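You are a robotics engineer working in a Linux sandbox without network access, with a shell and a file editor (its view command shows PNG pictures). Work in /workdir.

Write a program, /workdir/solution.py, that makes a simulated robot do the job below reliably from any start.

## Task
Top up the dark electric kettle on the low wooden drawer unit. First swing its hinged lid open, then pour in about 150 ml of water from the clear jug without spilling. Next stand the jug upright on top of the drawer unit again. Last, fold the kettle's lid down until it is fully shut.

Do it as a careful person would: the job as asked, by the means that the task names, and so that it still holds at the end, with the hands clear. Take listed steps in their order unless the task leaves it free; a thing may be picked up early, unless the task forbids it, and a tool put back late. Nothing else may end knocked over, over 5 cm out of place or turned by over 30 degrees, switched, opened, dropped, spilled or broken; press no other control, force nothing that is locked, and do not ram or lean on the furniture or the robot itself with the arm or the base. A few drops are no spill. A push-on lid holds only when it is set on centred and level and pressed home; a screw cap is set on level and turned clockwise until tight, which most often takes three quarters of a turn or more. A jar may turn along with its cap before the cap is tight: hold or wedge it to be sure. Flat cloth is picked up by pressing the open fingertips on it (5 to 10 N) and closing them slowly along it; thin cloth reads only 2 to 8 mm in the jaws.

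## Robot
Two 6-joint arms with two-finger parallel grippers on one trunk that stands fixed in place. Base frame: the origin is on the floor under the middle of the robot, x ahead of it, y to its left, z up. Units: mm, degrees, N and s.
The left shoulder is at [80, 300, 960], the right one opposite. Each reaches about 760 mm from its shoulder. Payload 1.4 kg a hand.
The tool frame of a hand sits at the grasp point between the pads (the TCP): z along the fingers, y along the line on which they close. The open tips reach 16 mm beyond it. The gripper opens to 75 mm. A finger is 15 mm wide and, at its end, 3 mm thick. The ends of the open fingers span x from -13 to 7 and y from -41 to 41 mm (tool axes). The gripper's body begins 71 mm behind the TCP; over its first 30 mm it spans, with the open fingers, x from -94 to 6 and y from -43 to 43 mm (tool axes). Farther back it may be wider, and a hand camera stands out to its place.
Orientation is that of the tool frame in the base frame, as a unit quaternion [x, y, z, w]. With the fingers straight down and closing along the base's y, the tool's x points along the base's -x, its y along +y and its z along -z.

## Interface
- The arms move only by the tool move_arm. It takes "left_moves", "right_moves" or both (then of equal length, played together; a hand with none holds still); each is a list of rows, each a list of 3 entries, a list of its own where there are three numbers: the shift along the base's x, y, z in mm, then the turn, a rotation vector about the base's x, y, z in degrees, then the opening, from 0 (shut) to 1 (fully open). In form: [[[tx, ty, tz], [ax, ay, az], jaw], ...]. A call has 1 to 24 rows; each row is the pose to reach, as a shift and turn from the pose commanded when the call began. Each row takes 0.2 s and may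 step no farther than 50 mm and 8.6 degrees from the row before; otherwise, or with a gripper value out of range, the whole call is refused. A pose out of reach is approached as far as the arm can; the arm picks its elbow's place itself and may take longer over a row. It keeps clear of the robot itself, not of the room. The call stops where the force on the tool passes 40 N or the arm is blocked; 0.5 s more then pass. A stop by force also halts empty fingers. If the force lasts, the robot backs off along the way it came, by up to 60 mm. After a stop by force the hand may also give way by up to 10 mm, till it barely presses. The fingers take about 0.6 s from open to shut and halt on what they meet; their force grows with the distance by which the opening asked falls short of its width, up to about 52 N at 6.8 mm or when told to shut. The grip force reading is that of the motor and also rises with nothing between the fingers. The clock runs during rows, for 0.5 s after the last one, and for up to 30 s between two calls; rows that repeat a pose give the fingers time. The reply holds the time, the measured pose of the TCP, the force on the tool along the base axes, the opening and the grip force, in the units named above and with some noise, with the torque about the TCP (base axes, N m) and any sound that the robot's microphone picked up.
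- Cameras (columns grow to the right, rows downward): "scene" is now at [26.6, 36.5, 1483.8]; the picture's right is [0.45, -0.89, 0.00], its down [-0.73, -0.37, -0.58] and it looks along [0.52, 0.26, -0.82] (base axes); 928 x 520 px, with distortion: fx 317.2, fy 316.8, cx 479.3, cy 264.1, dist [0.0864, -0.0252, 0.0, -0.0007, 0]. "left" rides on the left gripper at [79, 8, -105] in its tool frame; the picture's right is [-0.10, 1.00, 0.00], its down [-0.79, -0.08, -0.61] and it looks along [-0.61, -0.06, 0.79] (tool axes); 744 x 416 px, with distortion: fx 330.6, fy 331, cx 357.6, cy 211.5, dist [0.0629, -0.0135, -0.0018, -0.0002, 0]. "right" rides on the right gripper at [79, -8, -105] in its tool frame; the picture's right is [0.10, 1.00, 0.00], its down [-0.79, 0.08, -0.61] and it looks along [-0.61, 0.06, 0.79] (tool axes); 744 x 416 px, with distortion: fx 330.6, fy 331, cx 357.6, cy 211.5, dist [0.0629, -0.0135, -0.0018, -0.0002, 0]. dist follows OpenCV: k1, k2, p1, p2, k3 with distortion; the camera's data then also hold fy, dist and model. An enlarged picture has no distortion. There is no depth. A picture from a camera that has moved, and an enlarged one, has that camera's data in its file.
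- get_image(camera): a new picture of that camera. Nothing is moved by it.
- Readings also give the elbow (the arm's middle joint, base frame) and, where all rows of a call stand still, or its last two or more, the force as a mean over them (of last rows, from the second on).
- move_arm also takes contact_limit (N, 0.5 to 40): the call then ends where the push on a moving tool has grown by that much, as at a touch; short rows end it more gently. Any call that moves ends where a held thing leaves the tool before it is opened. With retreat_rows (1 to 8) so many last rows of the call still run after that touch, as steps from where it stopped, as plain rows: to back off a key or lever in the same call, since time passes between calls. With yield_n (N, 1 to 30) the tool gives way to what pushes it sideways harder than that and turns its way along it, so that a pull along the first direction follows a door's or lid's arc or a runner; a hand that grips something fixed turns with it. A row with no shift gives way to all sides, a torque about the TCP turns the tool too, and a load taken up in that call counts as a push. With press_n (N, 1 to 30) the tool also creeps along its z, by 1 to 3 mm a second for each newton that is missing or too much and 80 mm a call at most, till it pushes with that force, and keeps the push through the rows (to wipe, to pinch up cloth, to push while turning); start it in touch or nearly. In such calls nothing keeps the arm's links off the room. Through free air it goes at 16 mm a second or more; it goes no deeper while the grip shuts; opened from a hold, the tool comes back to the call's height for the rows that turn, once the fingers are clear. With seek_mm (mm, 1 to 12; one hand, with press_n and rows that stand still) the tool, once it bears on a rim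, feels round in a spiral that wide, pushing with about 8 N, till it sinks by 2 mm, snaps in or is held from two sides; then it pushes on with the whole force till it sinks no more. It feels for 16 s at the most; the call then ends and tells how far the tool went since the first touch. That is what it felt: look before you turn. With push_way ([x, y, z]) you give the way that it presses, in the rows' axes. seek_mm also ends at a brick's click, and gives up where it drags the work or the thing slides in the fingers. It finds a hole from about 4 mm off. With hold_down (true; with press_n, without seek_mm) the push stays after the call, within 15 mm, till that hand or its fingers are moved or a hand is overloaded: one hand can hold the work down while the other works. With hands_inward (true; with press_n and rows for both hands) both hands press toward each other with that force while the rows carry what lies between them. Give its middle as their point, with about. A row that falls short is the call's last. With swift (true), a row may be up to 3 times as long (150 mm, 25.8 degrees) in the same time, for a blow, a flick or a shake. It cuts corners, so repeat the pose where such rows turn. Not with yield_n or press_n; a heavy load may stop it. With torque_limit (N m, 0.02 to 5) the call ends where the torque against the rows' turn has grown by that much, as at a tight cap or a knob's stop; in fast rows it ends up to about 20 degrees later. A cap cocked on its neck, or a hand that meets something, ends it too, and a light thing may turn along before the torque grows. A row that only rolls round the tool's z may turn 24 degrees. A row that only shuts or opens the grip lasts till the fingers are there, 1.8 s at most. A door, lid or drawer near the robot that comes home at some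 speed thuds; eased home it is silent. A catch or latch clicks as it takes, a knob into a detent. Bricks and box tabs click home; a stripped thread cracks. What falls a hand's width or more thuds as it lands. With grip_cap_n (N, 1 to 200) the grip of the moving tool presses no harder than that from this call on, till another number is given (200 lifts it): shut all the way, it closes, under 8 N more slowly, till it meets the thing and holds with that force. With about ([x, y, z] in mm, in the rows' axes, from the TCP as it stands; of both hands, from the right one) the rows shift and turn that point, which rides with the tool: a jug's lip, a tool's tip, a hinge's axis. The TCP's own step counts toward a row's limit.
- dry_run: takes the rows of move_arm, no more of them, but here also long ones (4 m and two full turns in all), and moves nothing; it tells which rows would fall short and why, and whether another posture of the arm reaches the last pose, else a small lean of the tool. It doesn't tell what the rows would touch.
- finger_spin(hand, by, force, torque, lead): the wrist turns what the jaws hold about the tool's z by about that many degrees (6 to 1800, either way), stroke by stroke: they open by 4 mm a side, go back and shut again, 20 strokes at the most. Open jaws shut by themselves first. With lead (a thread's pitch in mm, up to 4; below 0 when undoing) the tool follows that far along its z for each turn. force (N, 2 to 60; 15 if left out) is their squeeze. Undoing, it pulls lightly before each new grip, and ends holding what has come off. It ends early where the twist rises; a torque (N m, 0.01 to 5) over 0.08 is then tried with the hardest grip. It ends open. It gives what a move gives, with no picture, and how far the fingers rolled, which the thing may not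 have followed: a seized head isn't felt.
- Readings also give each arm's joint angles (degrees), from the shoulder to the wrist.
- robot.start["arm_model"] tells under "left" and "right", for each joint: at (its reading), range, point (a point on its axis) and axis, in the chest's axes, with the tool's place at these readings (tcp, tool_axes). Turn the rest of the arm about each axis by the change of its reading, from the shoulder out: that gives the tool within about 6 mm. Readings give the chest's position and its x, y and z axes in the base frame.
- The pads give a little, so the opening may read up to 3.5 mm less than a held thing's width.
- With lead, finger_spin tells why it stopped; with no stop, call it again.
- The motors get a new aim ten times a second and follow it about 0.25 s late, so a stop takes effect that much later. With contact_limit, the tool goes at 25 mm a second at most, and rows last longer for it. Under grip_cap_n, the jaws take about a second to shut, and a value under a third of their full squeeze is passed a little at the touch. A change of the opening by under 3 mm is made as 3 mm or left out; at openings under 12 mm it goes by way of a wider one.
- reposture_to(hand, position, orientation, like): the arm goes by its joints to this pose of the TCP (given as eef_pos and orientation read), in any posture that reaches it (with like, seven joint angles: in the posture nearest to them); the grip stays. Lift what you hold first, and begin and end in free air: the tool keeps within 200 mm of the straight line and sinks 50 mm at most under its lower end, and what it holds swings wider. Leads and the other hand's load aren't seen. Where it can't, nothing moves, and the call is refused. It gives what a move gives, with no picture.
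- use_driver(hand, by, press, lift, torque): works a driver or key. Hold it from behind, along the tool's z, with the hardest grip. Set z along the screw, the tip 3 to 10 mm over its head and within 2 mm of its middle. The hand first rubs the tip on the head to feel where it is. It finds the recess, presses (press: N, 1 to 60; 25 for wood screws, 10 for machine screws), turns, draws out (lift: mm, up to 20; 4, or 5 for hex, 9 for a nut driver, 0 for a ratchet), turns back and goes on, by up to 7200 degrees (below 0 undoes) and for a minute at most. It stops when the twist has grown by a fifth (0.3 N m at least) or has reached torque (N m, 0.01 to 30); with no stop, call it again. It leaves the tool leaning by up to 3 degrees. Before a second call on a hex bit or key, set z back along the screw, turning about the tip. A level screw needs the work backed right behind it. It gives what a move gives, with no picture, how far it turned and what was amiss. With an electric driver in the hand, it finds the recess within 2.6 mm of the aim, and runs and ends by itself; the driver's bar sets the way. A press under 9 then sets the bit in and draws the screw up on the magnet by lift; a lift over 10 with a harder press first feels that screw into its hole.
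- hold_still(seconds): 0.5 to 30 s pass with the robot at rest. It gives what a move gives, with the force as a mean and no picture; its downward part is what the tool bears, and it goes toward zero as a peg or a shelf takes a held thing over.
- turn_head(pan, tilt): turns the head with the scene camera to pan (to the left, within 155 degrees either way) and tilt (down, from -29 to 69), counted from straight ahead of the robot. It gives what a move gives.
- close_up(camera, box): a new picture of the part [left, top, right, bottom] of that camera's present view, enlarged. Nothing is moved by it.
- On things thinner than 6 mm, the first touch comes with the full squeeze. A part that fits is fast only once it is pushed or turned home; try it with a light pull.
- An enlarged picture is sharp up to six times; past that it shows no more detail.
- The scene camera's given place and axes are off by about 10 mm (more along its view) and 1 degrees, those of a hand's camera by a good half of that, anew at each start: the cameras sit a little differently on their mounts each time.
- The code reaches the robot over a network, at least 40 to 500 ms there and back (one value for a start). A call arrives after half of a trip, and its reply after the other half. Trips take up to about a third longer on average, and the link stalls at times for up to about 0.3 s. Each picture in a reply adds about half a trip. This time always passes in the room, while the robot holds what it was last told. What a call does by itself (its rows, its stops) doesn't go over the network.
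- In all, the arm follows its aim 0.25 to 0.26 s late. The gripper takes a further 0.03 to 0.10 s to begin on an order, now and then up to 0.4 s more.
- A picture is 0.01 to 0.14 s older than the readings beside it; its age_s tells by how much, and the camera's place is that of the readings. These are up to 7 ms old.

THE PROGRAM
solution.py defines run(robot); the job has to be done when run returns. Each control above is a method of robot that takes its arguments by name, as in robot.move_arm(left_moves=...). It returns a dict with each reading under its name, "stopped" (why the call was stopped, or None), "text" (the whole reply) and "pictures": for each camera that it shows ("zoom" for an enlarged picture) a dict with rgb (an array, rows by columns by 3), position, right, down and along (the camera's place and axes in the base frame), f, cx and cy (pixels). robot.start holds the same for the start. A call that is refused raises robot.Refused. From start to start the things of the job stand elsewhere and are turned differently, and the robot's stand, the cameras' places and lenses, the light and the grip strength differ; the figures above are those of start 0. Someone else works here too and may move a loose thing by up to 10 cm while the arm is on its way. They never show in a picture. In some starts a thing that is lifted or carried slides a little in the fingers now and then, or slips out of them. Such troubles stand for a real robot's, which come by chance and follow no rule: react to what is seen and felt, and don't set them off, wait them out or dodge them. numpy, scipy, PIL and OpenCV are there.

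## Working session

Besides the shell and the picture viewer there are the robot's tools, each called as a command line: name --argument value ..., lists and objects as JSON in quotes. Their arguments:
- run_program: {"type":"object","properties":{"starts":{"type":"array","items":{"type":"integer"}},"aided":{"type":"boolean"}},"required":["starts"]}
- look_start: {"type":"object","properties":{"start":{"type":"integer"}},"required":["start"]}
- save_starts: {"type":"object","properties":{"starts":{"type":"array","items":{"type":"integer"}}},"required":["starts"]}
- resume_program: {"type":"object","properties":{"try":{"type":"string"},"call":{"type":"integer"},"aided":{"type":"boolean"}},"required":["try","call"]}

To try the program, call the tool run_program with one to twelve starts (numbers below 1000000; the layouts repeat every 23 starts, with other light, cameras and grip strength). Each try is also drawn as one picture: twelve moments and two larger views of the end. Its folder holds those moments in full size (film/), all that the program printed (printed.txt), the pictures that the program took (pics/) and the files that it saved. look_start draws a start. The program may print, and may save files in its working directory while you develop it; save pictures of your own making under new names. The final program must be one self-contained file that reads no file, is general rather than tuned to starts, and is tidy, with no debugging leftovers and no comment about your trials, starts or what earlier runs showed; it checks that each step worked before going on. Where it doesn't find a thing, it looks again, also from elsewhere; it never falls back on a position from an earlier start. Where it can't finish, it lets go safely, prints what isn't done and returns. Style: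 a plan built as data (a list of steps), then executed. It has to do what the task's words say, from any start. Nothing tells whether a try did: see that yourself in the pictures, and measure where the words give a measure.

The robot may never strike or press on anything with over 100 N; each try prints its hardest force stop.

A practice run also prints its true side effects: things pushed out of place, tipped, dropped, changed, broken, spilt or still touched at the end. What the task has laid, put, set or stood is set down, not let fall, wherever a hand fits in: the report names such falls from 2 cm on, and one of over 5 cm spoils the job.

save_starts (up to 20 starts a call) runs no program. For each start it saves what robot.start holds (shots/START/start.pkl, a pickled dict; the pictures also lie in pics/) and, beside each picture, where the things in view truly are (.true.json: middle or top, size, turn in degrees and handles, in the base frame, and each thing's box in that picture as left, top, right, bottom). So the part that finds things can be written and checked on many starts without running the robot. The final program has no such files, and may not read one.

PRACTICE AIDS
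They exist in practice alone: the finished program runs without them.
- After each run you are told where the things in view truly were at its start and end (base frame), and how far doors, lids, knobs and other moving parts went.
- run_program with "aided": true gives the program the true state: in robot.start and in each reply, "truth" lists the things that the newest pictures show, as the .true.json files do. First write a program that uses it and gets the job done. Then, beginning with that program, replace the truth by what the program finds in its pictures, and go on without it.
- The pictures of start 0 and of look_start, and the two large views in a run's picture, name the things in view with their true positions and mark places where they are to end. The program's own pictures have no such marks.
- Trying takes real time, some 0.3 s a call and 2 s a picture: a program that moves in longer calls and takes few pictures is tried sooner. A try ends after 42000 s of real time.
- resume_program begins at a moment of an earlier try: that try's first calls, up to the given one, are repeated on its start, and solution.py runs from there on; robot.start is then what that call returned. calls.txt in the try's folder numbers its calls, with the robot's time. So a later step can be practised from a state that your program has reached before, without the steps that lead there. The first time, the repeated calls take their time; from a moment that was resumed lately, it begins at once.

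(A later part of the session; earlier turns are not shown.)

run_program --starts '[103,110,111,42,65,89,70,41,76,134]' --aided true

```text
start 103: the program ran to its end; ended at 240 s after 129 calls; force stops 0; side effects: none; picture: runs/038_start103/film.png
truly, at the start (base frame, mm): kettle lid middle [533.0, -17.0, 830.0], turned to -0.0 degrees (shut 0.0, open 85.0); water jug middle [390.0, 94.0, 660.0], turned 46.0 degrees; electric kettle middle [551.0, -32.0, 719.0], turned -40.0 degrees; pedestal top top [607.0, 49.0, 600.0], turned -45.0 degrees; tissue pack middle [590.0, 187.0, 761.0], turned -137.0 degrees; tissue pack middle [590.0, 187.0, 726.0], turned -133.0 degrees; tissue pack middle [590.0, 187.0, 691.0], turned -137.0 degrees; tissue pack middle [590.0, 187.0, 656.0], turned -133.0 degrees; cup lid middle [700.0, -403.0, 894.0], turned -135.0 degrees; clear tub middle [598.0, 202.0, 670.0], turned -135.0 degrees; takeaway cup middle [700.0, -403.0, 805.0], turned -135.0 degrees; tissue pack middle [590.0, 187.0, 621.0], turned -137.0 degrees; small card box middle [757.0, -304.0, 767.0], turned -105.0 degrees; pedestal key middle [550.0, -234.0, 538.0], turned -135.0 degrees; pedestal lock middle [565.0, -222.0, 538.0], turned to 90.0 degrees (shut 0.0, open 90.0); kettle base middle [534.0, -18.0, 611.0], turned -40.0 degrees
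truly, at the end (base frame, mm): kettle lid middle [532.0, -16.0, 830.0], turned to -0.0 degrees (shut 0.0, open 85.0); water jug middle [418.0, 83.0, 660.0], turned 51.0 degrees; electric kettle middle [551.0, -31.0, 720.0], turned -39.0 degrees; tissue pack middle [590.0, 187.0, 761.0], turned -137.0 degrees; tissue pack middle [590.0, 187.0, 726.0], turned -133.0 degrees; tissue pack middle [590.0, 187.0, 691.0], turned -137.0 degrees; cup lid middle [700.0, -403.0, 894.0], turned -135.0 degrees; tissue pack middle [590.0, 187.0, 656.0], turned -133.0 degrees; takeaway cup middle [700.0, -403.0, 805.0], turned -135.0 degrees; clear tub middle [598.0, 202.0, 670.0], turned -135.0 degrees; tissue pack middle [590.0, 187.0, 621.0], turned -137.0 degrees; small card box middle [757.0, -304.0, 767.0], turned -105.0 degrees
truly, parts that move: kettle lid turns from 0 (shut) to 85 (open) degrees: -0 at the start, -0 to 84.9 on the way, -0 at the end; pedestal lock turns from 0 (shut) to 90 (open) degrees: 90 at the start, 90 to 90 on the way, 90 at the end; pedestal top drawer slides from 0 (shut) to 330 (open) mm: 0 at the start, 0 to 0 on the way, 0 at the end; desk lamp head turns from 0 (shut) to 60 (open) degrees: 48 at the start, 48 to 48 on the way, 48 at the end; desk lamp power button slides from 0 (shut) to 2 (open) mm: -0 at the start, -0 to -0 on the way, -0 at the end; pedestal middle drawer slides from 0 (shut) to 330 (open) mm: 0 at the start, 0 to 0 on the way, 0 at the end
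Done: about 150 ml poured, the jug stands, the lid is shut.

start 110: the program ran to its end; ended at 246 s after 133 calls; force stops 0; side effects: none; picture: runs/038_start110/film.png
truly, at the start (base frame, mm): kettle lid middle [533.0, -17.0, 830.0], turned to -0.0 degrees (shut 0.0, open 85.0); water jug middle [383.0, 76.0, 660.0], turned -143.0 degrees; electric kettle middle [551.0, -32.0, 719.0], turned -40.0 degrees; pedestal top top [607.0, 49.0, 600.0], turned -45.0 degrees; tissue pack middle [590.0, 187.0, 761.0], turned -137.0 degrees; tissue pack middle [590.0, 187.0, 726.0], turned -133.0 degrees; tissue pack middle [590.0, 187.0, 691.0], turned -137.0 degrees; tissue pack middle [590.0, 187.0, 656.0], turned -133.0 degrees; clear tub middle [598.0, 202.0, 670.0], turned -135.0 degrees; cup lid middle [700.0, -403.0, 894.0], turned -135.0 degrees; takeaway cup middle [700.0, -403.0, 805.0], turned -135.0 degrees; tissue pack middle [590.0, 187.0, 621.0], turned -137.0 degrees; small card box middle [757.0, -304.0, 767.0], turned -105.0 degrees; pedestal key middle [550.0, -234.0, 538.0], turned -135.0 degrees; kettle switch middle [617.0, -88.0, 639.0], turned to 0.0 degrees (shut 0.0, open 14.0); pedestal lock middle [565.0, -222.0, 538.0], turned to 90.0 degrees (shut 0.0, open 90.0)
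truly, at the end (base frame, mm): kettle lid middle [534.0, -16.0, 830.0], turned to -0.0 degrees (shut 0.0, open 85.0); water jug middle [417.0, 53.0, 660.0], turned -133.0 degrees; electric kettle middle [553.0, -30.0, 719.0], turned -34.0 degrees; pedestal top top [607.0, 49.0, 600.0], turned -45.0 degrees; tissue pack middle [590.0, 187.0, 761.0], turned -137.0 degrees; tissue pack middle [590.0, 187.0, 726.0], turned -133.0 degrees; tissue pack middle [590.0, 187.0, 691.0], turned -137.0 degrees; cup lid middle [700.0, -403.0, 894.0], turned -135.0 degrees; tissue pack middle [590.0, 187.0, 656.0], turned -133.0 degrees; clear tub middle [598.0, 202.0, 670.0], turned -135.0 degrees; takeaway cup middle [700.0, -403.0, 805.0], turned -135.0 degrees; tissue pack middle [590.0, 187.0, 621.0], turned -137.0 degrees; small card box middle [757.0, -304.0, 767.0], turned -105.0 degrees
truly, parts that move: kettle lid turns from 0 (shut) to 85 (open) degrees: -0 at the start, -0 to 84.7 on the way, -0 at the end; kettle switch turns from 0 (shut) to 14 (open) degrees: 0 at the start, 0 to 0 on the way, 0 at the end; pedestal lock turns from 0 (shut) to 90 (open) degrees: 90 at the start, 90 to 90 on the way, 90 at the end; pedestal top drawer slides from 0 (shut) to 330 (open) mm: 0 at the start, 0 to 0 on the way, 0 at the end; desk lamp head turns from 0 (shut) to 60 (open) degrees: 48 at the start, 48 to 48 on the way, 48 at the end; desk lamp power button slides from 0 (shut) to 2 (open) mm: -0 at the start, -0 to -0 on the way, -0 at the end; pedestal middle drawer slides from 0 (shut) to 330 (open) mm: 0 at the start, 0 to 0 on the way, 0 at the end
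Done: about 157 ml poured, the jug stands, the lid is shut.

start 111: the program ran to its end; ended at 257 s after 133 calls; force stops 0; side effects: none; picture: runs/038_start111/film.png
truly, at the start (base frame, mm): kettle lid middle [603.0, -17.0, 830.0], turned to -0.0 degrees (shut 0.0, open 85.0); water jug middle [441.0, 64.0, 660.0], turned -136.0 degrees; electric kettle middle [621.0, -32.0, 719.0], turned -40.0 degrees; tissue pack middle [661.0, 187.0, 761.0], turned -137.0 degrees; tissue pack middle [661.0, 187.0, 726.0], turned -133.0 degrees; tissue pack middle [661.0, 187.0, 691.0], turned -137.0 degrees; tissue pack middle [661.0, 187.0, 656.0], turned -133.0 degrees; clear tub middle [668.0, 202.0, 670.0], turned -135.0 degrees; cup lid middle [771.0, -403.0, 894.0], turned -135.0 degrees; takeaway cup middle [771.0, -403.0, 805.0], turned -135.0 degrees; pedestal key middle [621.0, -234.0, 538.0], turned -135.0 degrees; pedestal lock middle [636.0, -222.0, 538.0], turned to 90.0 degrees (shut 0.0, open 90.0); kettle base middle [605.0, -18.0, 611.0], turned -40.0 degrees; small card box middle [827.0, -304.0, 767.0], turned -105.0 degrees
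truly, at the end (base frame, mm): kettle lid middle [605.0, -17.0, 830.0], turned to -0.0 degrees (shut 0.0, open 85.0); water jug middle [468.0, 49.0, 660.0], turned -133.0 degrees; electric kettle middle [622.0, -31.0, 719.0], turned -39.0 degrees; tissue pack middle [661.0, 187.0, 761.0], turned -137.0 degrees; tissue pack middle [661.0, 187.0, 726.0], turned -133.0 degrees; tissue pack middle [661.0, 187.0, 691.0], turned -137.0 degrees; cup lid middle [771.0, -403.0, 894.0], turned -135.0 degrees; tissue pack middle [661.0, 187.0, 656.0], turned -133.0 degrees; clear tub middle [668.0, 202.0, 670.0], turned -135.0 degrees
truly, parts that move: kettle lid turns from 0 (shut) to 85 (open) degrees: -0 at the start, -0 to 85 on the way, -0 at the end; pedestal lock turns from 0 (shut) to 90 (open) degrees: 90 at the start, 90 to 90 on the way, 90 at the end; pedestal top drawer slides from 0 (shut) to 330 (open) mm: 0 at the start, 0 to 0 on the way, 0 at the end; desk lamp head turns from 0 (shut) to 60 (open) degrees: 48 at the start, 48 to 48 on the way, 48 at the end; desk lamp power button slides from 0 (shut) to 2 (open) mm: -0 at the start, -0 to -0 on the way, -0 at the end; pedestal middle drawer slides from 0 (shut) to 330 (open) mm: 0 at the start, 0 to 0 on the way, 0 at the end
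Done: about 151 ml poured, the jug stands, the lid is shut.

start 42: the program ran to its end; ended at 327 s after 168 calls; force stops 0; side effects: none; picture: runs/038_start42/film.png
truly, at the start (base frame, mm): kettle lid middle [603.0, -17.0, 830.0], turned to -0.0 degrees (shut 0.0, open 85.0); water jug middle [441.0, 64.0, 660.0], turned -136.0 degrees; electric kettle middle [621.0, -32.0, 719.0], turned -40.0 degrees; pedestal top top [678.0, 49.0, 600.0], turned -45.0 degrees; tissue pack middle [661.0, 187.0, 761.0], turned -137.0 degrees; tissue pack middle [661.0, 187.0, 726.0], turned -133.0 degrees; tissue pack middle [661.0, 187.0, 691.0], turned -137.0 degrees; tissue pack middle [661.0, 187.0, 656.0], turned -133.0 degrees; clear tub middle [668.0, 202.0, 670.0], turned -135.0 degrees; cup lid middle [771.0, -403.0, 894.0], turned -135.0 degrees; takeaway cup middle [771.0, -403.0, 805.0], turned -135.0 degrees; pedestal key middle [621.0, -234.0, 538.0], turned -135.0 degrees; pedestal lock middle [636.0, -222.0, 538.0], turned to 90.0 degrees (shut 0.0, open 90.0); kettle base middle [605.0, -18.0, 611.0], turned -40.0 degrees; small card box middle [827.0, -304.0, 767.0], turned -105.0 degrees
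truly, at the end (base frame, mm): kettle lid middle [605.0, -17.0, 830.0], turned to -0.0 degrees (shut 0.0, open 85.0); water jug middle [478.0, 48.0, 660.0], turned -123.0 degrees; electric kettle middle [623.0, -31.0, 719.0], turned -35.0 degrees; tissue pack middle [661.0, 187.0, 761.0], turned -137.0 degrees; tissue pack middle [661.0, 187.0, 726.0], turned -133.0 degrees; tissue pack middle [661.0, 187.0, 691.0], turned -137.0 degrees; cup lid middle [771.0, -403.0, 894.0], turned -135.0 degrees; tissue pack middle [661.0, 187.0, 656.0], turned -133.0 degrees; clear tub middle [668.0, 202.0, 670.0], turned -135.0 degrees; takeaway cup middle [771.0, -403.0, 805.0], turned -135.0 degrees
truly, parts that move: kettle lid turns from 0 (shut) to 85 (open) degrees: -0 at the start, -0 to 85 on the way, -0 at the end; pedestal lock turns from 0 (shut) to 90 (open) degrees: 90 at the start, 90 to 90 on the way, 90 at the end; pedestal top drawer slides from 0 (shut) to 330 (open) mm: 0 at the start, 0 to 0 on the way, 0 at the end; desk lamp power button slides from 0 (shut) to 2 (open) mm: -0 at the start, -0 to -0 on the way, -0 at the end; desk lamp head turns from 0 (shut) to 60 (open) degrees: 48 at the start, 48 to 48 on the way, 48 at the end; pedestal middle drawer slides from 0 (shut) to 330 (open) mm: 0 at the start, 0 to 0 on the way, 0 at the end
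Setback: the jug has slid in the fingers.
Done: about 156 ml poured, the jug stands, the lid is shut.

start 65: the program ran to its end; ended at 235 s after 134 calls; force stops 0; side effects: none; picture: runs/038_start65/film.png
truly, at the start (base frame, mm): kettle lid middle [603.0, -17.0, 830.0], turned to -0.0 degrees (shut 0.0, open 85.0); water jug middle [441.0, 64.0, 660.0], turned -136.0 degrees; electric kettle middle [621.0, -32.0, 719.0], turned -40.0 degrees; tissue pack middle [661.0, 187.0, 761.0], turned -137.0 degrees; tissue pack middle [661.0, 187.0, 726.0], turned -133.0 degrees; tissue pack middle [661.0, 187.0, 691.0], turned -137.0 degrees; tissue pack middle [661.0, 187.0, 656.0], turned -133.0 degrees; clear tub middle [668.0, 202.0, 670.0], turned -135.0 degrees; cup lid middle [771.0, -403.0, 894.0], turned -135.0 degrees; takeaway cup middle [771.0, -403.0, 805.0], turned -135.0 degrees; pedestal key middle [621.0, -234.0, 538.0], turned -135.0 degrees; pedestal lock middle [636.0, -222.0, 538.0], turned to 90.0 degrees (shut 0.0, open 90.0); kettle base middle [605.0, -18.0, 611.0], turned -40.0 degrees; small card box middle [827.0, -304.0, 767.0], turned -105.0 degrees
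truly, at the end (base frame, mm): kettle lid middle [605.0, -17.0, 830.0], turned to -0.0 degrees (shut 0.0, open 85.0); water jug middle [466.0, 48.0, 660.0], turned -132.0 degrees; electric kettle middle [622.0, -31.0, 719.0], turned -38.0 degrees; tissue pack middle [661.0, 187.0, 761.0], turned -137.0 degrees; tissue pack middle [661.0, 187.0, 726.0], turned -133.0 degrees; tissue pack middle [661.0, 187.0, 691.0], turned -137.0 degrees; cup lid middle [771.0, -403.0, 894.0], turned -135.0 degrees; tissue pack middle [661.0, 187.0, 656.0], turned -133.0 degrees; clear tub middle [668.0, 202.0, 670.0], turned -135.0 degrees
truly, parts that move: kettle lid turns from 0 (shut) to 85 (open) degrees: -0 at the start, -0 to 85 on the way, -0 at the end; pedestal lock turns from 0 (shut) to 90 (open) degrees: 90 at the start, 90 to 90 on the way, 90 at the end; pedestal top drawer slides from 0 (shut) to 330 (open) mm: 0 at the start, 0 to 0 on the way, 0 at the end; desk lamp head turns from 0 (shut) to 60 (open) degrees: 48 at the start, 48 to 48 on the way, 48 at the end; desk lamp power button slides from 0 (shut) to 2 (open) mm: -0 at the start, -0 to -0 on the way, -0 at the end; pedestal middle drawer slides from 0 (shut) to 330 (open) mm: 0 at the start, 0 to 0 on the way, 0 at the end
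Done: about 149 ml poured, the jug stands, the lid is shut.

start 89: the program ran to its end; ended at 227 s after 129 calls; force stops 0; side effects: none; picture: runs/038_start89/film.png
truly, at the start (base frame, mm): kettle lid middle [603.0, -17.0, 830.0], turned to -0.0 degrees (shut 0.0, open 85.0); water jug middle [490.0, 105.0, 660.0], turned -129.0 degrees; electric kettle middle [621.0, -32.0, 719.0], turned -40.0 degrees; tissue pack middle [661.0, 187.0, 761.0], turned -137.0 degrees; tissue pack middle [661.0, 187.0, 726.0], turned -133.0 degrees; tissue pack middle [661.0, 187.0, 691.0], turned -137.0 degrees; tissue pack middle [661.0, 187.0, 656.0], turned -133.0 degrees; clear tub middle [668.0, 202.0, 670.0], turned -135.0 degrees; cup lid middle [771.0, -403.0, 894.0], turned -135.0 degrees; tissue pack middle [661.0, 187.0, 621.0], turned -137.0 degrees; takeaway cup middle [771.0, -403.0, 805.0], turned -135.0 degrees; pedestal key middle [621.0, -234.0, 538.0], turned -135.0 degrees; pedestal lock middle [636.0, -222.0, 538.0], turned to 90.0 degrees (shut 0.0, open 90.0); small card box middle [827.0, -304.0, 767.0], turned -105.0 degrees; kettle base middle [605.0, -18.0, 611.0], turned -40.0 degrees
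truly, at the end (base frame, mm): kettle lid middle [604.0, -15.0, 830.0], turned to -0.0 degrees (shut 0.0, open 85.0); water jug middle [514.0, 92.0, 660.0], turned -126.0 degrees; electric kettle middle [621.0, -31.0, 720.0], turned -39.0 degrees; tissue pack middle [661.0, 187.0, 761.0], turned -137.0 degrees; tissue pack middle [661.0, 187.0, 726.0], turned -133.0 degrees; tissue pack middle [661.0, 187.0, 691.0], turned -137.0 degrees; tissue pack middle [661.0, 187.0, 656.0], turned -133.0 degrees; clear tub middle [668.0, 202.0, 670.0], turned -135.0 degrees; cup lid middle [771.0, -403.0, 894.0], turned -135.0 degrees; tissue pack middle [661.0, 187.0, 621.0], turned -137.0 degrees; takeaway cup middle [771.0, -403.0, 805.0], turned -135.0 degrees
truly, parts that move: kettle lid turns from 0 (shut) to 85 (open) degrees: -0 at the start, -0 to 85 on the way, -0 at the end; pedestal lock turns from 0 (shut) to 90 (open) degrees: 90 at the start, 90 to 90 on the way, 90 at the end; pedestal top drawer slides from 0 (shut) to 330 (open) mm: 0 at the start, 0 to 0 on the way, 0 at the end; desk lamp head turns from 0 (shut) to 60 (open) degrees: 48 at the start, 48 to 48 on the way, 48 at the end; desk lamp power button slides from 0 (shut) to 2 (open) mm: -0 at the start, -0 to -0 on the way, -0 at the end; pedestal middle drawer slides from 0 (shut) to 330 (open) mm: 0 at the start, 0 to 0 on the way, 0 at the end
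Done: about 151 ml poured, the jug stands, the lid is shut.

start 70: the program ran to its end; ended at 266 s after 153 calls; force stops 0; side effects: none; picture: runs/038_start70/film.png
truly, at the start (base frame, mm): kettle lid middle [603.0, -17.0, 830.0], turned to -0.0 degrees (shut 0.0, open 85.0); water jug middle [459.0, 77.0, 660.0], turned -139.0 degrees; electric kettle middle [621.0, -32.0, 719.0], turned -40.0 degrees; pedestal top top [678.0, 49.0, 600.0], turned -45.0 degrees; tissue pack middle [661.0, 187.0, 761.0], turned -137.0 degrees; tissue pack middle [661.0, 187.0, 726.0], turned -133.0 degrees; tissue pack middle [661.0, 187.0, 691.0], turned -137.0 degrees; tissue pack middle [661.0, 187.0, 656.0], turned -133.0 degrees; clear tub middle [668.0, 202.0, 670.0], turned -135.0 degrees; cup lid middle [771.0, -403.0, 894.0], turned -135.0 degrees; takeaway cup middle [771.0, -403.0, 805.0], turned -135.0 degrees; pedestal key middle [621.0, -234.0, 538.0], turned -135.0 degrees; pedestal lock middle [636.0, -222.0, 538.0], turned to 90.0 degrees (shut 0.0, open 90.0); small card box middle [827.0, -304.0, 767.0], turned -105.0 degrees; kettle base middle [605.0, -18.0, 611.0], turned -40.0 degrees
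truly, at the end (base frame, mm): kettle lid middle [604.0, -17.0, 830.0], turned to -0.0 degrees (shut 0.0, open 85.0); water jug middle [465.0, 75.0, 660.0], turned -141.0 degrees; electric kettle middle [621.0, -32.0, 719.0], turned -42.0 degrees; tissue pack middle [661.0, 187.0, 761.0], turned -137.0 degrees; tissue pack middle [661.0, 187.0, 726.0], turned -133.0 degrees; tissue pack middle [661.0, 187.0, 691.0], turned -137.0 degrees; cup lid middle [771.0, -403.0, 894.0], turned -135.0 degrees; tissue pack middle [661.0, 187.0, 656.0], turned -133.0 degrees; clear tub middle [668.0, 202.0, 670.0], turned -135.0 degrees
truly, parts that move: kettle lid turns from 0 (shut) to 85 (open) degrees: -0 at the start, -0 to 80.1 on the way, -0 at the end; pedestal lock turns from 0 (shut) to 90 (open) degrees: 90 at the start, 90 to 90 on the way, 90 at the end; pedestal top drawer slides from 0 (shut) to 330 (open) mm: 0 at the start, 0 to 0 on the way, 0 at the end; desk lamp power button slides from 0 (shut) to 2 (open) mm: -0 at the start, -0 to -0 on the way, -0 at the end; desk lamp head turns from 0 (shut) to 60 (open) degrees: 48 at the start, 48 to 48 on the way, 48 at the end; pedestal middle drawer slides from 0 (shut) to 330 (open) mm: 0 at the start, 0 to 0 on the way, 0 at the end
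Setback: the right arm was stopped: stopped in row 1 (right hand): the held thing left the tool; the commanded pose is now the measured one.
Setback: the left arm fell short.
Done: about 138 ml poured, the jug stands, the lid is shut.

start 41: the program ran to its end; ended at 248 s after 130 calls; force stops 0; side effects: none; picture: runs/038_start41/film.png
truly, at the start (base frame, mm): kettle lid middle [533.0, -17.0, 830.0], turned to -0.0 degrees (shut 0.0, open 85.0); water jug middle [383.0, 76.0, 660.0], turned -143.0 degrees; electric kettle middle [551.0, -32.0, 719.0], turned -40.0 degrees; pedestal top top [607.0, 49.0, 600.0], turned -45.0 degrees; tissue pack middle [590.0, 187.0, 761.0], turned -137.0 degrees; tissue pack middle [590.0, 187.0, 726.0], turned -133.0 degrees; tissue pack middle [590.0, 187.0, 691.0], turned -137.0 degrees; tissue pack middle [590.0, 187.0, 656.0], turned -133.0 degrees; clear tub middle [598.0, 202.0, 670.0], turned -135.0 degrees; cup lid middle [700.0, -403.0, 894.0], turned -135.0 degrees; takeaway cup middle [700.0, -403.0, 805.0], turned -135.0 degrees; tissue pack middle [590.0, 187.0, 621.0], turned -137.0 degrees; small card box middle [757.0, -304.0, 767.0], turned -105.0 degrees; pedestal key middle [550.0, -234.0, 538.0], turned -135.0 degrees; kettle switch middle [617.0, -88.0, 639.0], turned to 0.0 degrees (shut 0.0, open 14.0); pedestal lock middle [565.0, -222.0, 538.0], turned to 90.0 degrees (shut 0.0, open 90.0)
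truly, at the end (base frame, mm): kettle lid middle [533.0, -17.0, 830.0], turned to -0.0 degrees (shut 0.0, open 85.0); water jug middle [402.0, 61.0, 660.0], turned -147.0 degrees; electric kettle middle [552.0, -30.0, 719.0], turned -36.0 degrees; pedestal top top [607.0, 49.0, 600.0], turned -45.0 degrees; tissue pack middle [590.0, 187.0, 761.0], turned -137.0 degrees; tissue pack middle [590.0, 187.0, 726.0], turned -133.0 degrees; tissue pack middle [590.0, 187.0, 691.0], turned -137.0 degrees; cup lid middle [700.0, -403.0, 894.0], turned -135.0 degrees; tissue pack middle [590.0, 187.0, 656.0], turned -133.0 degrees; clear tub middle [598.0, 202.0, 670.0], turned -135.0 degrees; takeaway cup middle [700.0, -403.0, 805.0], turned -135.0 degrees; tissue pack middle [590.0, 187.0, 621.0], turned -137.0 degrees; small card box middle [757.0, -304.0, 767.0], turned -105.0 degrees
truly, parts that move: kettle lid turns from 0 (shut) to 85 (open) degrees: -0 at the start, -0 to 84.8 on the way, -0 at the end; kettle switch turns from 0 (shut) to 14 (open) degrees: 0 at the start, 0 to 0 on the way, 0 at the end; pedestal lock turns from 0 (shut) to 90 (open) degrees: 90 at the start, 90 to 90 on the way, 90 at the end; pedestal top drawer slides from 0 (shut) to 330 (open) mm: 0 at the start, 0 to 0 on the way, 0 at the end; desk lamp head turns from 0 (shut) to 60 (open) degrees: 48 at the start, 48 to 48 on the way, 48 at the end; desk lamp power button slides from 0 (shut) to 2 (open) mm: -0 at the start, -0 to -0 on the way, -0 at the end; pedestal middle drawer slides from 0 (shut) to 330 (open) mm: 0 at the start, 0 to 0 on the way, 0 at the end
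Done: about 155 ml poured, the jug stands, the lid is shut.

start 76: the program ran to its end; ended at 232 s after 137 calls; force stops 0; side effects: none; picture: runs/038_start76/film.png
truly, at the start (base frame, mm): kettle lid middle [568.0, 19.0, 830.0], turned to -0.0 degrees (shut 0.0, open 85.0); water jug middle [431.0, 117.0, 660.0], turned 40.0 degrees; electric kettle middle [586.0, 4.0, 719.0], turned -40.0 degrees; tissue pack middle [626.0, 223.0, 761.0], turned -137.0 degrees; tissue pack middle [626.0, 223.0, 726.0], turned -133.0 degrees; tissue pack middle [626.0, 223.0, 691.0], turned -137.0 degrees; tissue pack middle [626.0, 223.0, 656.0], turned -133.0 degrees; clear tub middle [633.0, 237.0, 670.0], turned -135.0 degrees; cup lid middle [735.0, -368.0, 894.0], turned -135.0 degrees; takeaway cup middle [735.0, -368.0, 805.0], turned -135.0 degrees; pedestal key middle [586.0, -199.0, 538.0], turned -135.0 degrees; small card box middle [792.0, -269.0, 767.0], turned -105.0 degrees; pedestal lock middle [601.0, -187.0, 538.0], turned to 90.0 degrees (shut 0.0, open 90.0); kettle base middle [569.0, 18.0, 611.0], turned -40.0 degrees
truly, at the end (base frame, mm): kettle lid middle [569.0, 18.0, 830.0], turned to -0.0 degrees (shut 0.0, open 85.0); water jug middle [455.0, 106.0, 660.0], turned 42.0 degrees; electric kettle middle [586.0, 3.0, 719.0], turned -41.0 degrees; tissue pack middle [626.0, 223.0, 761.0], turned -137.0 degrees; tissue pack middle [626.0, 223.0, 726.0], turned -133.0 degrees; tissue pack middle [626.0, 223.0, 691.0], turned -137.0 degrees; cup lid middle [735.0, -368.0, 894.0], turned -135.0 degrees; tissue pack middle [626.0, 223.0, 656.0], turned -133.0 degrees; clear tub middle [633.0, 237.0, 670.0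], turned -135.0 degrees; takeaway cup middle [735.0, -368.0, 805.0], turned -135.0 degrees; tissue pack middle [626.0, 223.0, 621.0], turned -137.0 degrees
truly, parts that move: kettle lid turns from 0 (shut) to 85 (open) degrees: -0 at the start, -0 to 85 on the way, -0 at the end; pedestal lock turns from 0 (shut) to 90 (open) degrees: 90 at the start, 90 to 90 on the way, 90 at the end; kettle switch turns from 0 (shut) to 14 (open) degrees: 0 at the start, 0 to 0 on the way, 0 at the end; pedestal top drawer slides from 0 (shut) to 330 (open) mm: 0 at the start, 0 to 0 on the way, 0 at the end; desk lamp head turns from 0 (shut) to 60 (open) degrees: 48 at the start, 48 to 48 on the way, 48 at the end; desk lamp power button slides from 0 (shut) to 2 (open) mm: -0 at the start, -0 to -0 on the way, -0 at the end; pedestal middle drawer slides from 0 (shut) to 330 (open) mm: 0 at the start, 0 to 0 on the way, 0 at the end
Done: about 153 ml poured, the jug stands, the lid is shut.

start 134: the program ran to its end; ended at 265 s after 156 calls; force stops 0; side effects: none; picture: runs/038_start134/film.png
truly, at the start (base frame, mm): kettle lid middle [603.0, -17.0, 830.0], turned to -0.0 degrees (shut 0.0, open 85.0); water jug middle [441.0, 64.0, 660.0], turned -136.0 degrees; electric kettle middle [621.0, -32.0, 719.0], turned -40.0 degrees; tissue pack middle [661.0, 187.0, 761.0], turned -137.0 degrees; tissue pack middle [661.0, 187.0, 726.0], turned -133.0 degrees; tissue pack middle [661.0, 187.0, 691.0], turned -137.0 degrees; tissue pack middle [661.0, 187.0, 656.0], turned -133.0 degrees; clear tub middle [668.0, 202.0, 670.0], turned -135.0 degrees; cup lid middle [771.0, -403.0, 894.0], turned -135.0 degrees; tissue pack middle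 [661.0, 187.0, 621.0], turned -137.0 degrees; takeaway cup middle [771.0, -403.0, 805.0], turned -135.0 degrees; pedestal key middle [621.0, -234.0, 538.0], turned -135.0 degrees; pedestal lock middle [636.0, -222.0, 538.0], turned to 90.0 degrees (shut 0.0, open 90.0); small card box middle [827.0, -304.0, 767.0], turned -105.0 degrees; kettle base middle [605.0, -18.0, 611.0], turned -40.0 degrees
truly, at the end (base frame, mm): kettle lid middle [604.0, -16.0, 830.0], turned to -0.0 degrees (shut 0.0, open 85.0); water jug middle [473.0, 51.0, 660.0], turned -124.0 degrees; electric kettle middle [622.0, -31.0, 719.0], turned -37.0 degrees; tissue pack middle [661.0, 187.0, 761.0], turned -137.0 degrees; tissue pack middle [661.0, 187.0, 726.0], turned -133.0 degrees; tissue pack middle [661.0, 187.0, 691.0], turned -137.0 degrees; cup lid middle [771.0, -403.0, 894.0], turned -135.0 degrees; tissue pack middle [661.0, 187.0, 656.0], turned -133.0 degrees; takeaway cup middle [771.0, -403.0, 805.0], turned -135.0 degrees
truly, parts that move: kettle lid turns from 0 (shut) to 85 (open) degrees: -0 at the start, -0 to 85 on the way, -0 at the end; pedestal lock turns from 0 (shut) to 90 (open) degrees: 90 at the start, 90 to 90 on the way, 90 at the end; pedestal top drawer slides from 0 (shut) to 330 (open) mm: 0 at the start, 0 to 0 on the way, 0 at the end; desk lamp power button slides from 0 (shut) to 2 (open) mm: -0 at the start, -0 to -0 on the way, -0 at the end; desk lamp head turns from 0 (shut) to 60 (open) degrees: 48 at the start, 48 to 48 on the way, 48 at the end; pedestal middle drawer slides from 0 (shut) to 330 (open) mm: 0 at the start, 0 to 0 on the way, 0 at the end
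Setback: the jug has slid in the fingers.
Done: about 156 ml poured, the jug stands, the lid is shut.
```

```bash
cd /workdir; python sl.py 038; grep -H 'range' runs/038_*/log.txt | cut -c15-; grep -B14 -A3 '!!' runs/038_start70/log.txt | cut -c1-330
```

```text
41: (lid -0.4/-0.0) K.43 K.43 k.61 L.52 k.53 pop7 (lid 84.0/84.5) [V209.9 .49] j.39 j.29 j.33 j.29 j.24 j.25 j.25 <tilt 71.4/72> j.26 [V78.1 .19] <tilt 74.3/75> j.26 [V49.5 .15] j.24 j.31 slidez2.2r0.0 [V54.9 .46] (lid 84.2/84.5) k.65 k.60 press10 (lid -0.3/-0.0)
42: (lid -0.3/-0.0) K.44 K.45 k.52 L.48 k.60 pop9 (lid 84.6/85.0) [V268.1 .49] j.42 j.30 j.34 j.31 
      !![lift_jug] the jug has slid in the fingers
      j.30 j.31 [V266.8 .49] j.40 j.32 j.35 j.33 j.26 j.30 j.30 <tilt 65.4/66> j.31 [V136.3 .40] <tilt 68.0/69> j.30 [V109.1 .38] j.24 j.31 slidez0.8r-5.8 [V112.4 .47] (lid 84.8/84.9) k.70 k.72 press14 (lid 0.0/-0.0)
65: (lid 0.0/-0.0) K.35 K.36 k.70 L.63 k.65 pop7 (lid 84.8/85.0) [V267.8 .46] j.39 j.26 j.26 j.26 j.19 j.23 j.25 <tilt 65.6/66> j.25 [V137.8 .22] <tilt 67.9/68> j.24 [V114.2 .18] j.19 j.25 slidez2.3r-0.2 [V119.3 .41] (lid 84.5/84.9) k.67 k.73 press16 (lid 0.1/-0.0)
70: (lid -0.3/-0.0) K.39 K.41 k.54 L.55 k.74 
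      !![unlatch_lid] the right arm was stopped: stopped in row 1 (right hand): the held 
      
      !![clear_hands] the left arm fell short
      (lid 79.6/80.1) [V257.2 .50] j.37 j.27 j.29 j.27 j.24 j.24 j.26 <tilt 66.0/66> j.25 [V126.9 .20] <tilt 68.2/68> j.24 [V100.4 .16] j.24 j.27 slidez-0.4r-0.9 [V119.0 .45] (lid 79.3/80.1) k.76 k.76 press16 (lid -0.3/-0.0)
76: (lid -0.4/-0.0) K.41 K.42 k.55 L.52 k.64 pop13 (lid 82.9/83.6) [V264.2 .54] j.41 j.31 j.29 j.29 j.24 j.29 j.31 <tilt 65.6/66> j.30 [V139.9 .41] <tilt 68.6/69> j.29 [V109.0 .32] j.23 j.27 slidez1.8r-0.4 [V111.1 .50] (lid 82.8/83.4) k.70 k.45 press16 (lid -0.2/-0.0)
89: (lid -0.2/-0.0) K.39 K.39 k.66 L.60 k.64 pop5 (lid 84.9/84.9) [V232.6 .44] j.28 j.21 j.25 j.23 j.21 j.23 j.26 <tilt 68.8/69> j.23 [V105.8 .21] <tilt 71.5/72> j.25 [V78.4 .19] j.21 j.25 slidez2.6r0.0 [V81.9 .39] (lid 84.9/84.9) k.65 k.73 press12 (lid 0.1/-0.0)
103: (lid -0.5/-0.0) K.37 K.37 k.59 L.48 k.62 pop8 (lid 84.5/84.8) [V206.0 .59] j.33 j.20 j.25 j.26 j.18 j.24 j.25 <tilt 72.0/72> j.24 [V70.2 .16] <tilt 75.0/75> j.24 [V50.2 .14] j.18 j.25 slidez4.1r1.5 [V56.1 .50] (lid 83.8/84.8) k.70 k.63 press14 (lid -0.4/-0.0)
110: (lid -1.0/-0.0) K.40 K.39 k.70 L.61 k.55 pop9 (lid 82.7/83.4) [V276.3 .49] j.38 j.27 j.27 j.26 j.23 j.26 j.27 <tilt 64.7/65> j.26 [V152.8 .29] <tilt 67.4/68> j.26 [V113.1 .23] j.22 j.25 slidez1.1r0.1 [V119.3 .46] (lid 82.4/83.3) k.70 k.61 press14 (lid 0.2/-0.0)
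111: (lid 0.1/-0.0) K.41 K.44 k.72 L.56 k.68 pop6 (lid 82.3/84.8) [V244.2 .46] j.40 j.29 j.32 j.30 j.23 j.29 j.28 <tilt 67.9/67> j.26 [V127.0 .32] <tilt 70.8/71> j.27 [V91.4 .23] j.25 j.29 slidez3.3r-0.0 [V92.8 .39] (lid 80.6/84.7) k.65 k.65 press16 (lid 0.0/-0.0)
134: (lid -0.4/-0.0) K.38 K.39 k.60 L.48 k.61 pop5 (lid 84.4/84.9) [V262.2 .43] j.35 j.24 j.25 j.26 
      !![lift_jug] the jug has slid in the fingers
      j.27 j.25 [V261.1 .38] j.35 j.26 j.29 j.27 j.21 j.23 j.23 <tilt 66.1/66> j.25 [V138.5 .20] <tilt 68.8/69> j.25 [V99.6 .16] j.19 j.26 slidez-2.3r-7.0 [V106.4 .37] (lid 84.2/84.9) k.60 k.66 press12 (lid 0.1/-0.0)
103/log.txt:   range -0.1 2.8 -0.3 q 27.4 20.0 130.5 -37.4 68.9 -9.1 bias 0.0 0.0 0.0 0.0 0.0 0.0
103/log.txt:   range -0.0 1.3 0.3 q 0.1 54.4 84.3 -41.6 19.1 77.0 bias 0.1 0.1 -0.1 -0.3 0.2 -0.1
110/log.txt:   range -0.0 9.0 -0.9 q 26.7 28.8 124.5 -40.1 66.8 -10.7 bias 0.0 0.0 0.0 0.0 0.0 0.0
110/log.txt:   range -1.4 13.9 -1.8 q 1.4 67.9 59.7 -27.3 16.0 73.2 bias -0.1 -0.1 -0.1 0.4 -0.3 -0.1
111/log.txt:   range 0.0 1.3 -0.2 q 24.8 37.6 104.3 -29.2 67.4 -9.3 bias 0.0 -0.2 0.0 -0.1 -0.1 -0.1
111/log.txt:   range -0.1 6.4 -0.2 q 0.0 74.8 42.4 -17.3 20.5 71.4 bias 0.0 -0.2 0.0 -0.1 -0.1 -0.1
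134/log.txt:   range 0.1 5.8 -0.6 q 23.4 36.3 105.7 -28.5 64.4 -11.0 bias 0.0 0.0 0.0 0.0 0.0 0.0
134/log.txt:   range 0.1 6.7 -0.8 q -1.8 75.2 44.2 -21.9 15.9 77.0 bias 0.1 -0.1 0.2 -0.5 0.1 0.0
41/log.txt:   range -0.6 8.9 -0.4 q 26.9 28.4 124.9 -40.5 68.6 -9.3 bias 0.0 0.0 0.0 0.0 0.0 0.0
41/log.txt:   range -1.5 14.0 -1.9 q 0.8 67.4 63.3 -33.9 17.4 78.3 bias 0.0 0.2 -0.6 0.3 -0.1 0.1
42/log.txt:   range -1.1 6.8 -0.3 q 23.0 36.3 105.7 -28.1 63.6 -11.4 bias 0.0 0.0 0.0 0.0 0.0 0.0
42/log.txt:   range 0.0 2.2 0.5 q -1.6 81.9 31.5 -15.2 13.7 77.5 bias 0.0 -0.0 0.5 -0.8 0.1 0.7
65/log.txt:   range 0.3 5.6 -0.6 q 23.7 37.1 104.8 -28.9 65.2 -10.1 bias 0.0 -0.1 -0.2 -0.2 0.2 -0.0
65/log.txt:   range -0.5 11.9 -0.9 q -1.7 76.0 43.6 -22.1 16.0 78.2 bias 0.0 0.2 -0.4 0.6 -0.2 -0.1
70/log.txt:   range -0.3 2.1 -0.0 q 24.6 34.3 105.6 -26.7 66.5 -10.2 bias 0.0 0.0 0.0 0.0 0.0 0.0
70/log.txt:   range -0.2 -0.6 -0.1 q 2.1 66.0 56.7 -24.0 26.0 72.5 bias 0.0 0.0 0.0 0.0 0.0 0.0
76/log.txt:   range 0.7 -1.3 0.1 q 31.6 30.4 108.7 -26.9 72.5 -7.6 bias 0.0 0.0 0.0 0.0 0.0 0.0
76/log.txt:   range 0.6 -11.2 1.2 q 6.4 62.4 66.1 -32.7 27.3 78.1 bias -0.1 0.4 -0.8 0.2 0.1 0.2
89/log.txt:   range -0.4 1.8 -0.0 q 24.2 30.8 108.8 -26.4 66.8 -10.0 bias 0.0 0.0 0.0 0.0 0.0 0.0
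89/log.txt:   range 0.0 -0.1 0.1 q 1.7 72.9 45.9 -23.5 21.3 80.1 bias 0.0 0.0 0.0 0.0 0.0 0.0
   #30 t46.3 r n2 P 568.5 18.9 860.0 F 3.0 1.7 -7.0 w14.1 | lid 0.1 K 621.0 -32.0 720.0 t1 y-40.0 J 459.0 77.0 660.0 t0 y-139.0
   #31 t47.4 r n2 P 568.3 18.8 860.9 F 3.7 1.7 -8.1 w14.1 | lid 0.1 K 621.0 -32.0 720.0 t1 y-40.0 J 459.0 77.0 660.0 t0 y-139.0
   #32 t48.6 r n2 P 568.5 18.8 861.4 F 2.8 1.8 -11.0 w14.3 | lid 0.1 K 621.0 -32.0 720.0 t1 y-40.0 J 459.0 77.0 660.0 t0 y-139.0
   #33 t49.8 r n2 P 568.6 18.7 861.5 F 0.3 0.5 -9.6 w14.3 | lid 0.1 K 621.0 -32.0 720.0 t1 y-40.0 J 459.0 77.0 660.0 t0 y-139.0
   #34 t51.1 r n2 P 568.8 18.8 861.7 F 3.3 0.9 -8.3 w14.3 | lid 0.1 K 621.0 -32.0 720.0 t1 y-40.0 J 459.0 77.0 660.0 t0 y-139.0
   #35 t52.3 r n2 P 569.0 18.7 862.8 F 2.0 -0.3 -12.4 w14.3 | lid 0.1 K 621.0 -32.0 720.0 t1 y-40.0 J 459.0 77.0 660.0 t0 y-139.0
   #36 t53.4 r n2 P 569.4 18.9 863.4 F 1.4 -1.0 -13.6 w14.3 | lid 0.1 K 621.0 -32.0 720.0 t1 y-40.0 J 459.0 77.0 660.0 t0 y-139.0
   #37 t54.6 r n2 P 569.5 18.9 863.7 F 1.5 -0.7 -13.5 w14.3 | lid 0.1 K 621.0 -32.0 720.0 t1 y-40.0 J 459.0 77.0 660.0 t0 y-139.0
   #38 t55.8 r n2 P 569.9 18.8 863.7 F -1.5 -2.2 -14.0 w14.3 | lid 0.2 K 621.0 -32.0 720.0 t1 y-40.0 J 459.0 77.0 660.0 t0 y-139.0
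   #39 t56.9 r n2 P 570.1 18.8 864.1 F -0.2 -1.2 -13.6 w14.3 | lid 0.2 K 621.0 -32.0 720.0 t1 y-40.0 J 459.0 77.0 660.0 t0 y-139.0
   #40 t58.1 r n2 P 570.3 18.6 864.8 F 1.7 -1.0 -14.7 w14.3 | lid 0.2 K 621.0 -32.0 720.0 t1 y-40.0 J 459.0 77.0 660.0 t0 y-139.0
   #41 t59.2 r n2 P 570.6 18.7 865.9 F 2.0 0.6 -17.4 w14.3 | lid 0.2 K 621.0 -32.0 720.0 t1 y-40.0 J 459.0 77.0 660.0 t0 y-139.0
   #42 t60.4 r n2 P 585.6 20.0 925.5 F -4.4 -7.6 -8.4 w16.8 | lid 32.8 K 621.0 -25.0 725.0 t4 y-41.0 J 459.0 77.0 660.0 t0 y-139.0
   #43 t61.8 r n4 P 586.5 40.1 1043.9 F -0.3 0.4 0.0 w0.0 | lid 2.6 K 621.0 -32.0 720.0 t1 y-41.0 J 459.0 77.0 660.0 t0 y-139.0 stopped in row 1 (right hand): the held thing left the tool; the commanded pose is now the measured one
!! the right arm was stopped: stopped in row 1 (right hand): the held thing left the tool; the commanded pose is now the measured one
>> clear_hands #43
   #44 t63.7 l n6 P 617.7 -5.8 945.5 F -5.9 1.9 0.0 w0.0 | lid 70.6 K 620.0 -33.0 719.0 t1 y-43.0 J 459.0 77.0 660.0 t0 y-139.0
   #45 t66.5 l n10 P 667.0 -9.6 1052.3 F 15.8 -6.2 -7.0 w0.0 | lid 80.1 K 620.0 -33.0 719.0 t1 y-43.0 J 459.0 77.0 660.0 t0 y-139.0
   #46 t67.7 l n24 P 708.2 -38.4 1124.4 F -14.3 4.9 -3.2 w75.0 | lid 80.1 K 620.0 -33.0 719.0 t1 y-43.0 J 459.0 77.0 660.0 t0 y-139.0 left hand out of reach, approached as far as the arm can: row 2 (row 2: the arm is stretched; short by 3.0 mm and 0.0 degrees)
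!! the left arm fell short
>> clear_hands #46
   #47 t73.3 l n24 P 366.8 295.5 958.8 F 4.3 -0.7 1.6 w75.0 | lid 80.1 K 620.0 -33.0 719.0 t1 y-43.0 J 459.0 77.0 660.0 t0 y-139.0
   #48 t74.3 l n1 P 366.2 297.7 958.2 F 3.6 -0.1 0.7 w75.0 | lid 80.1 K 620.0 -33.0 719.0 t1 y-43.0 J 459.0 77.0 660.0 t0 y-139.0
```

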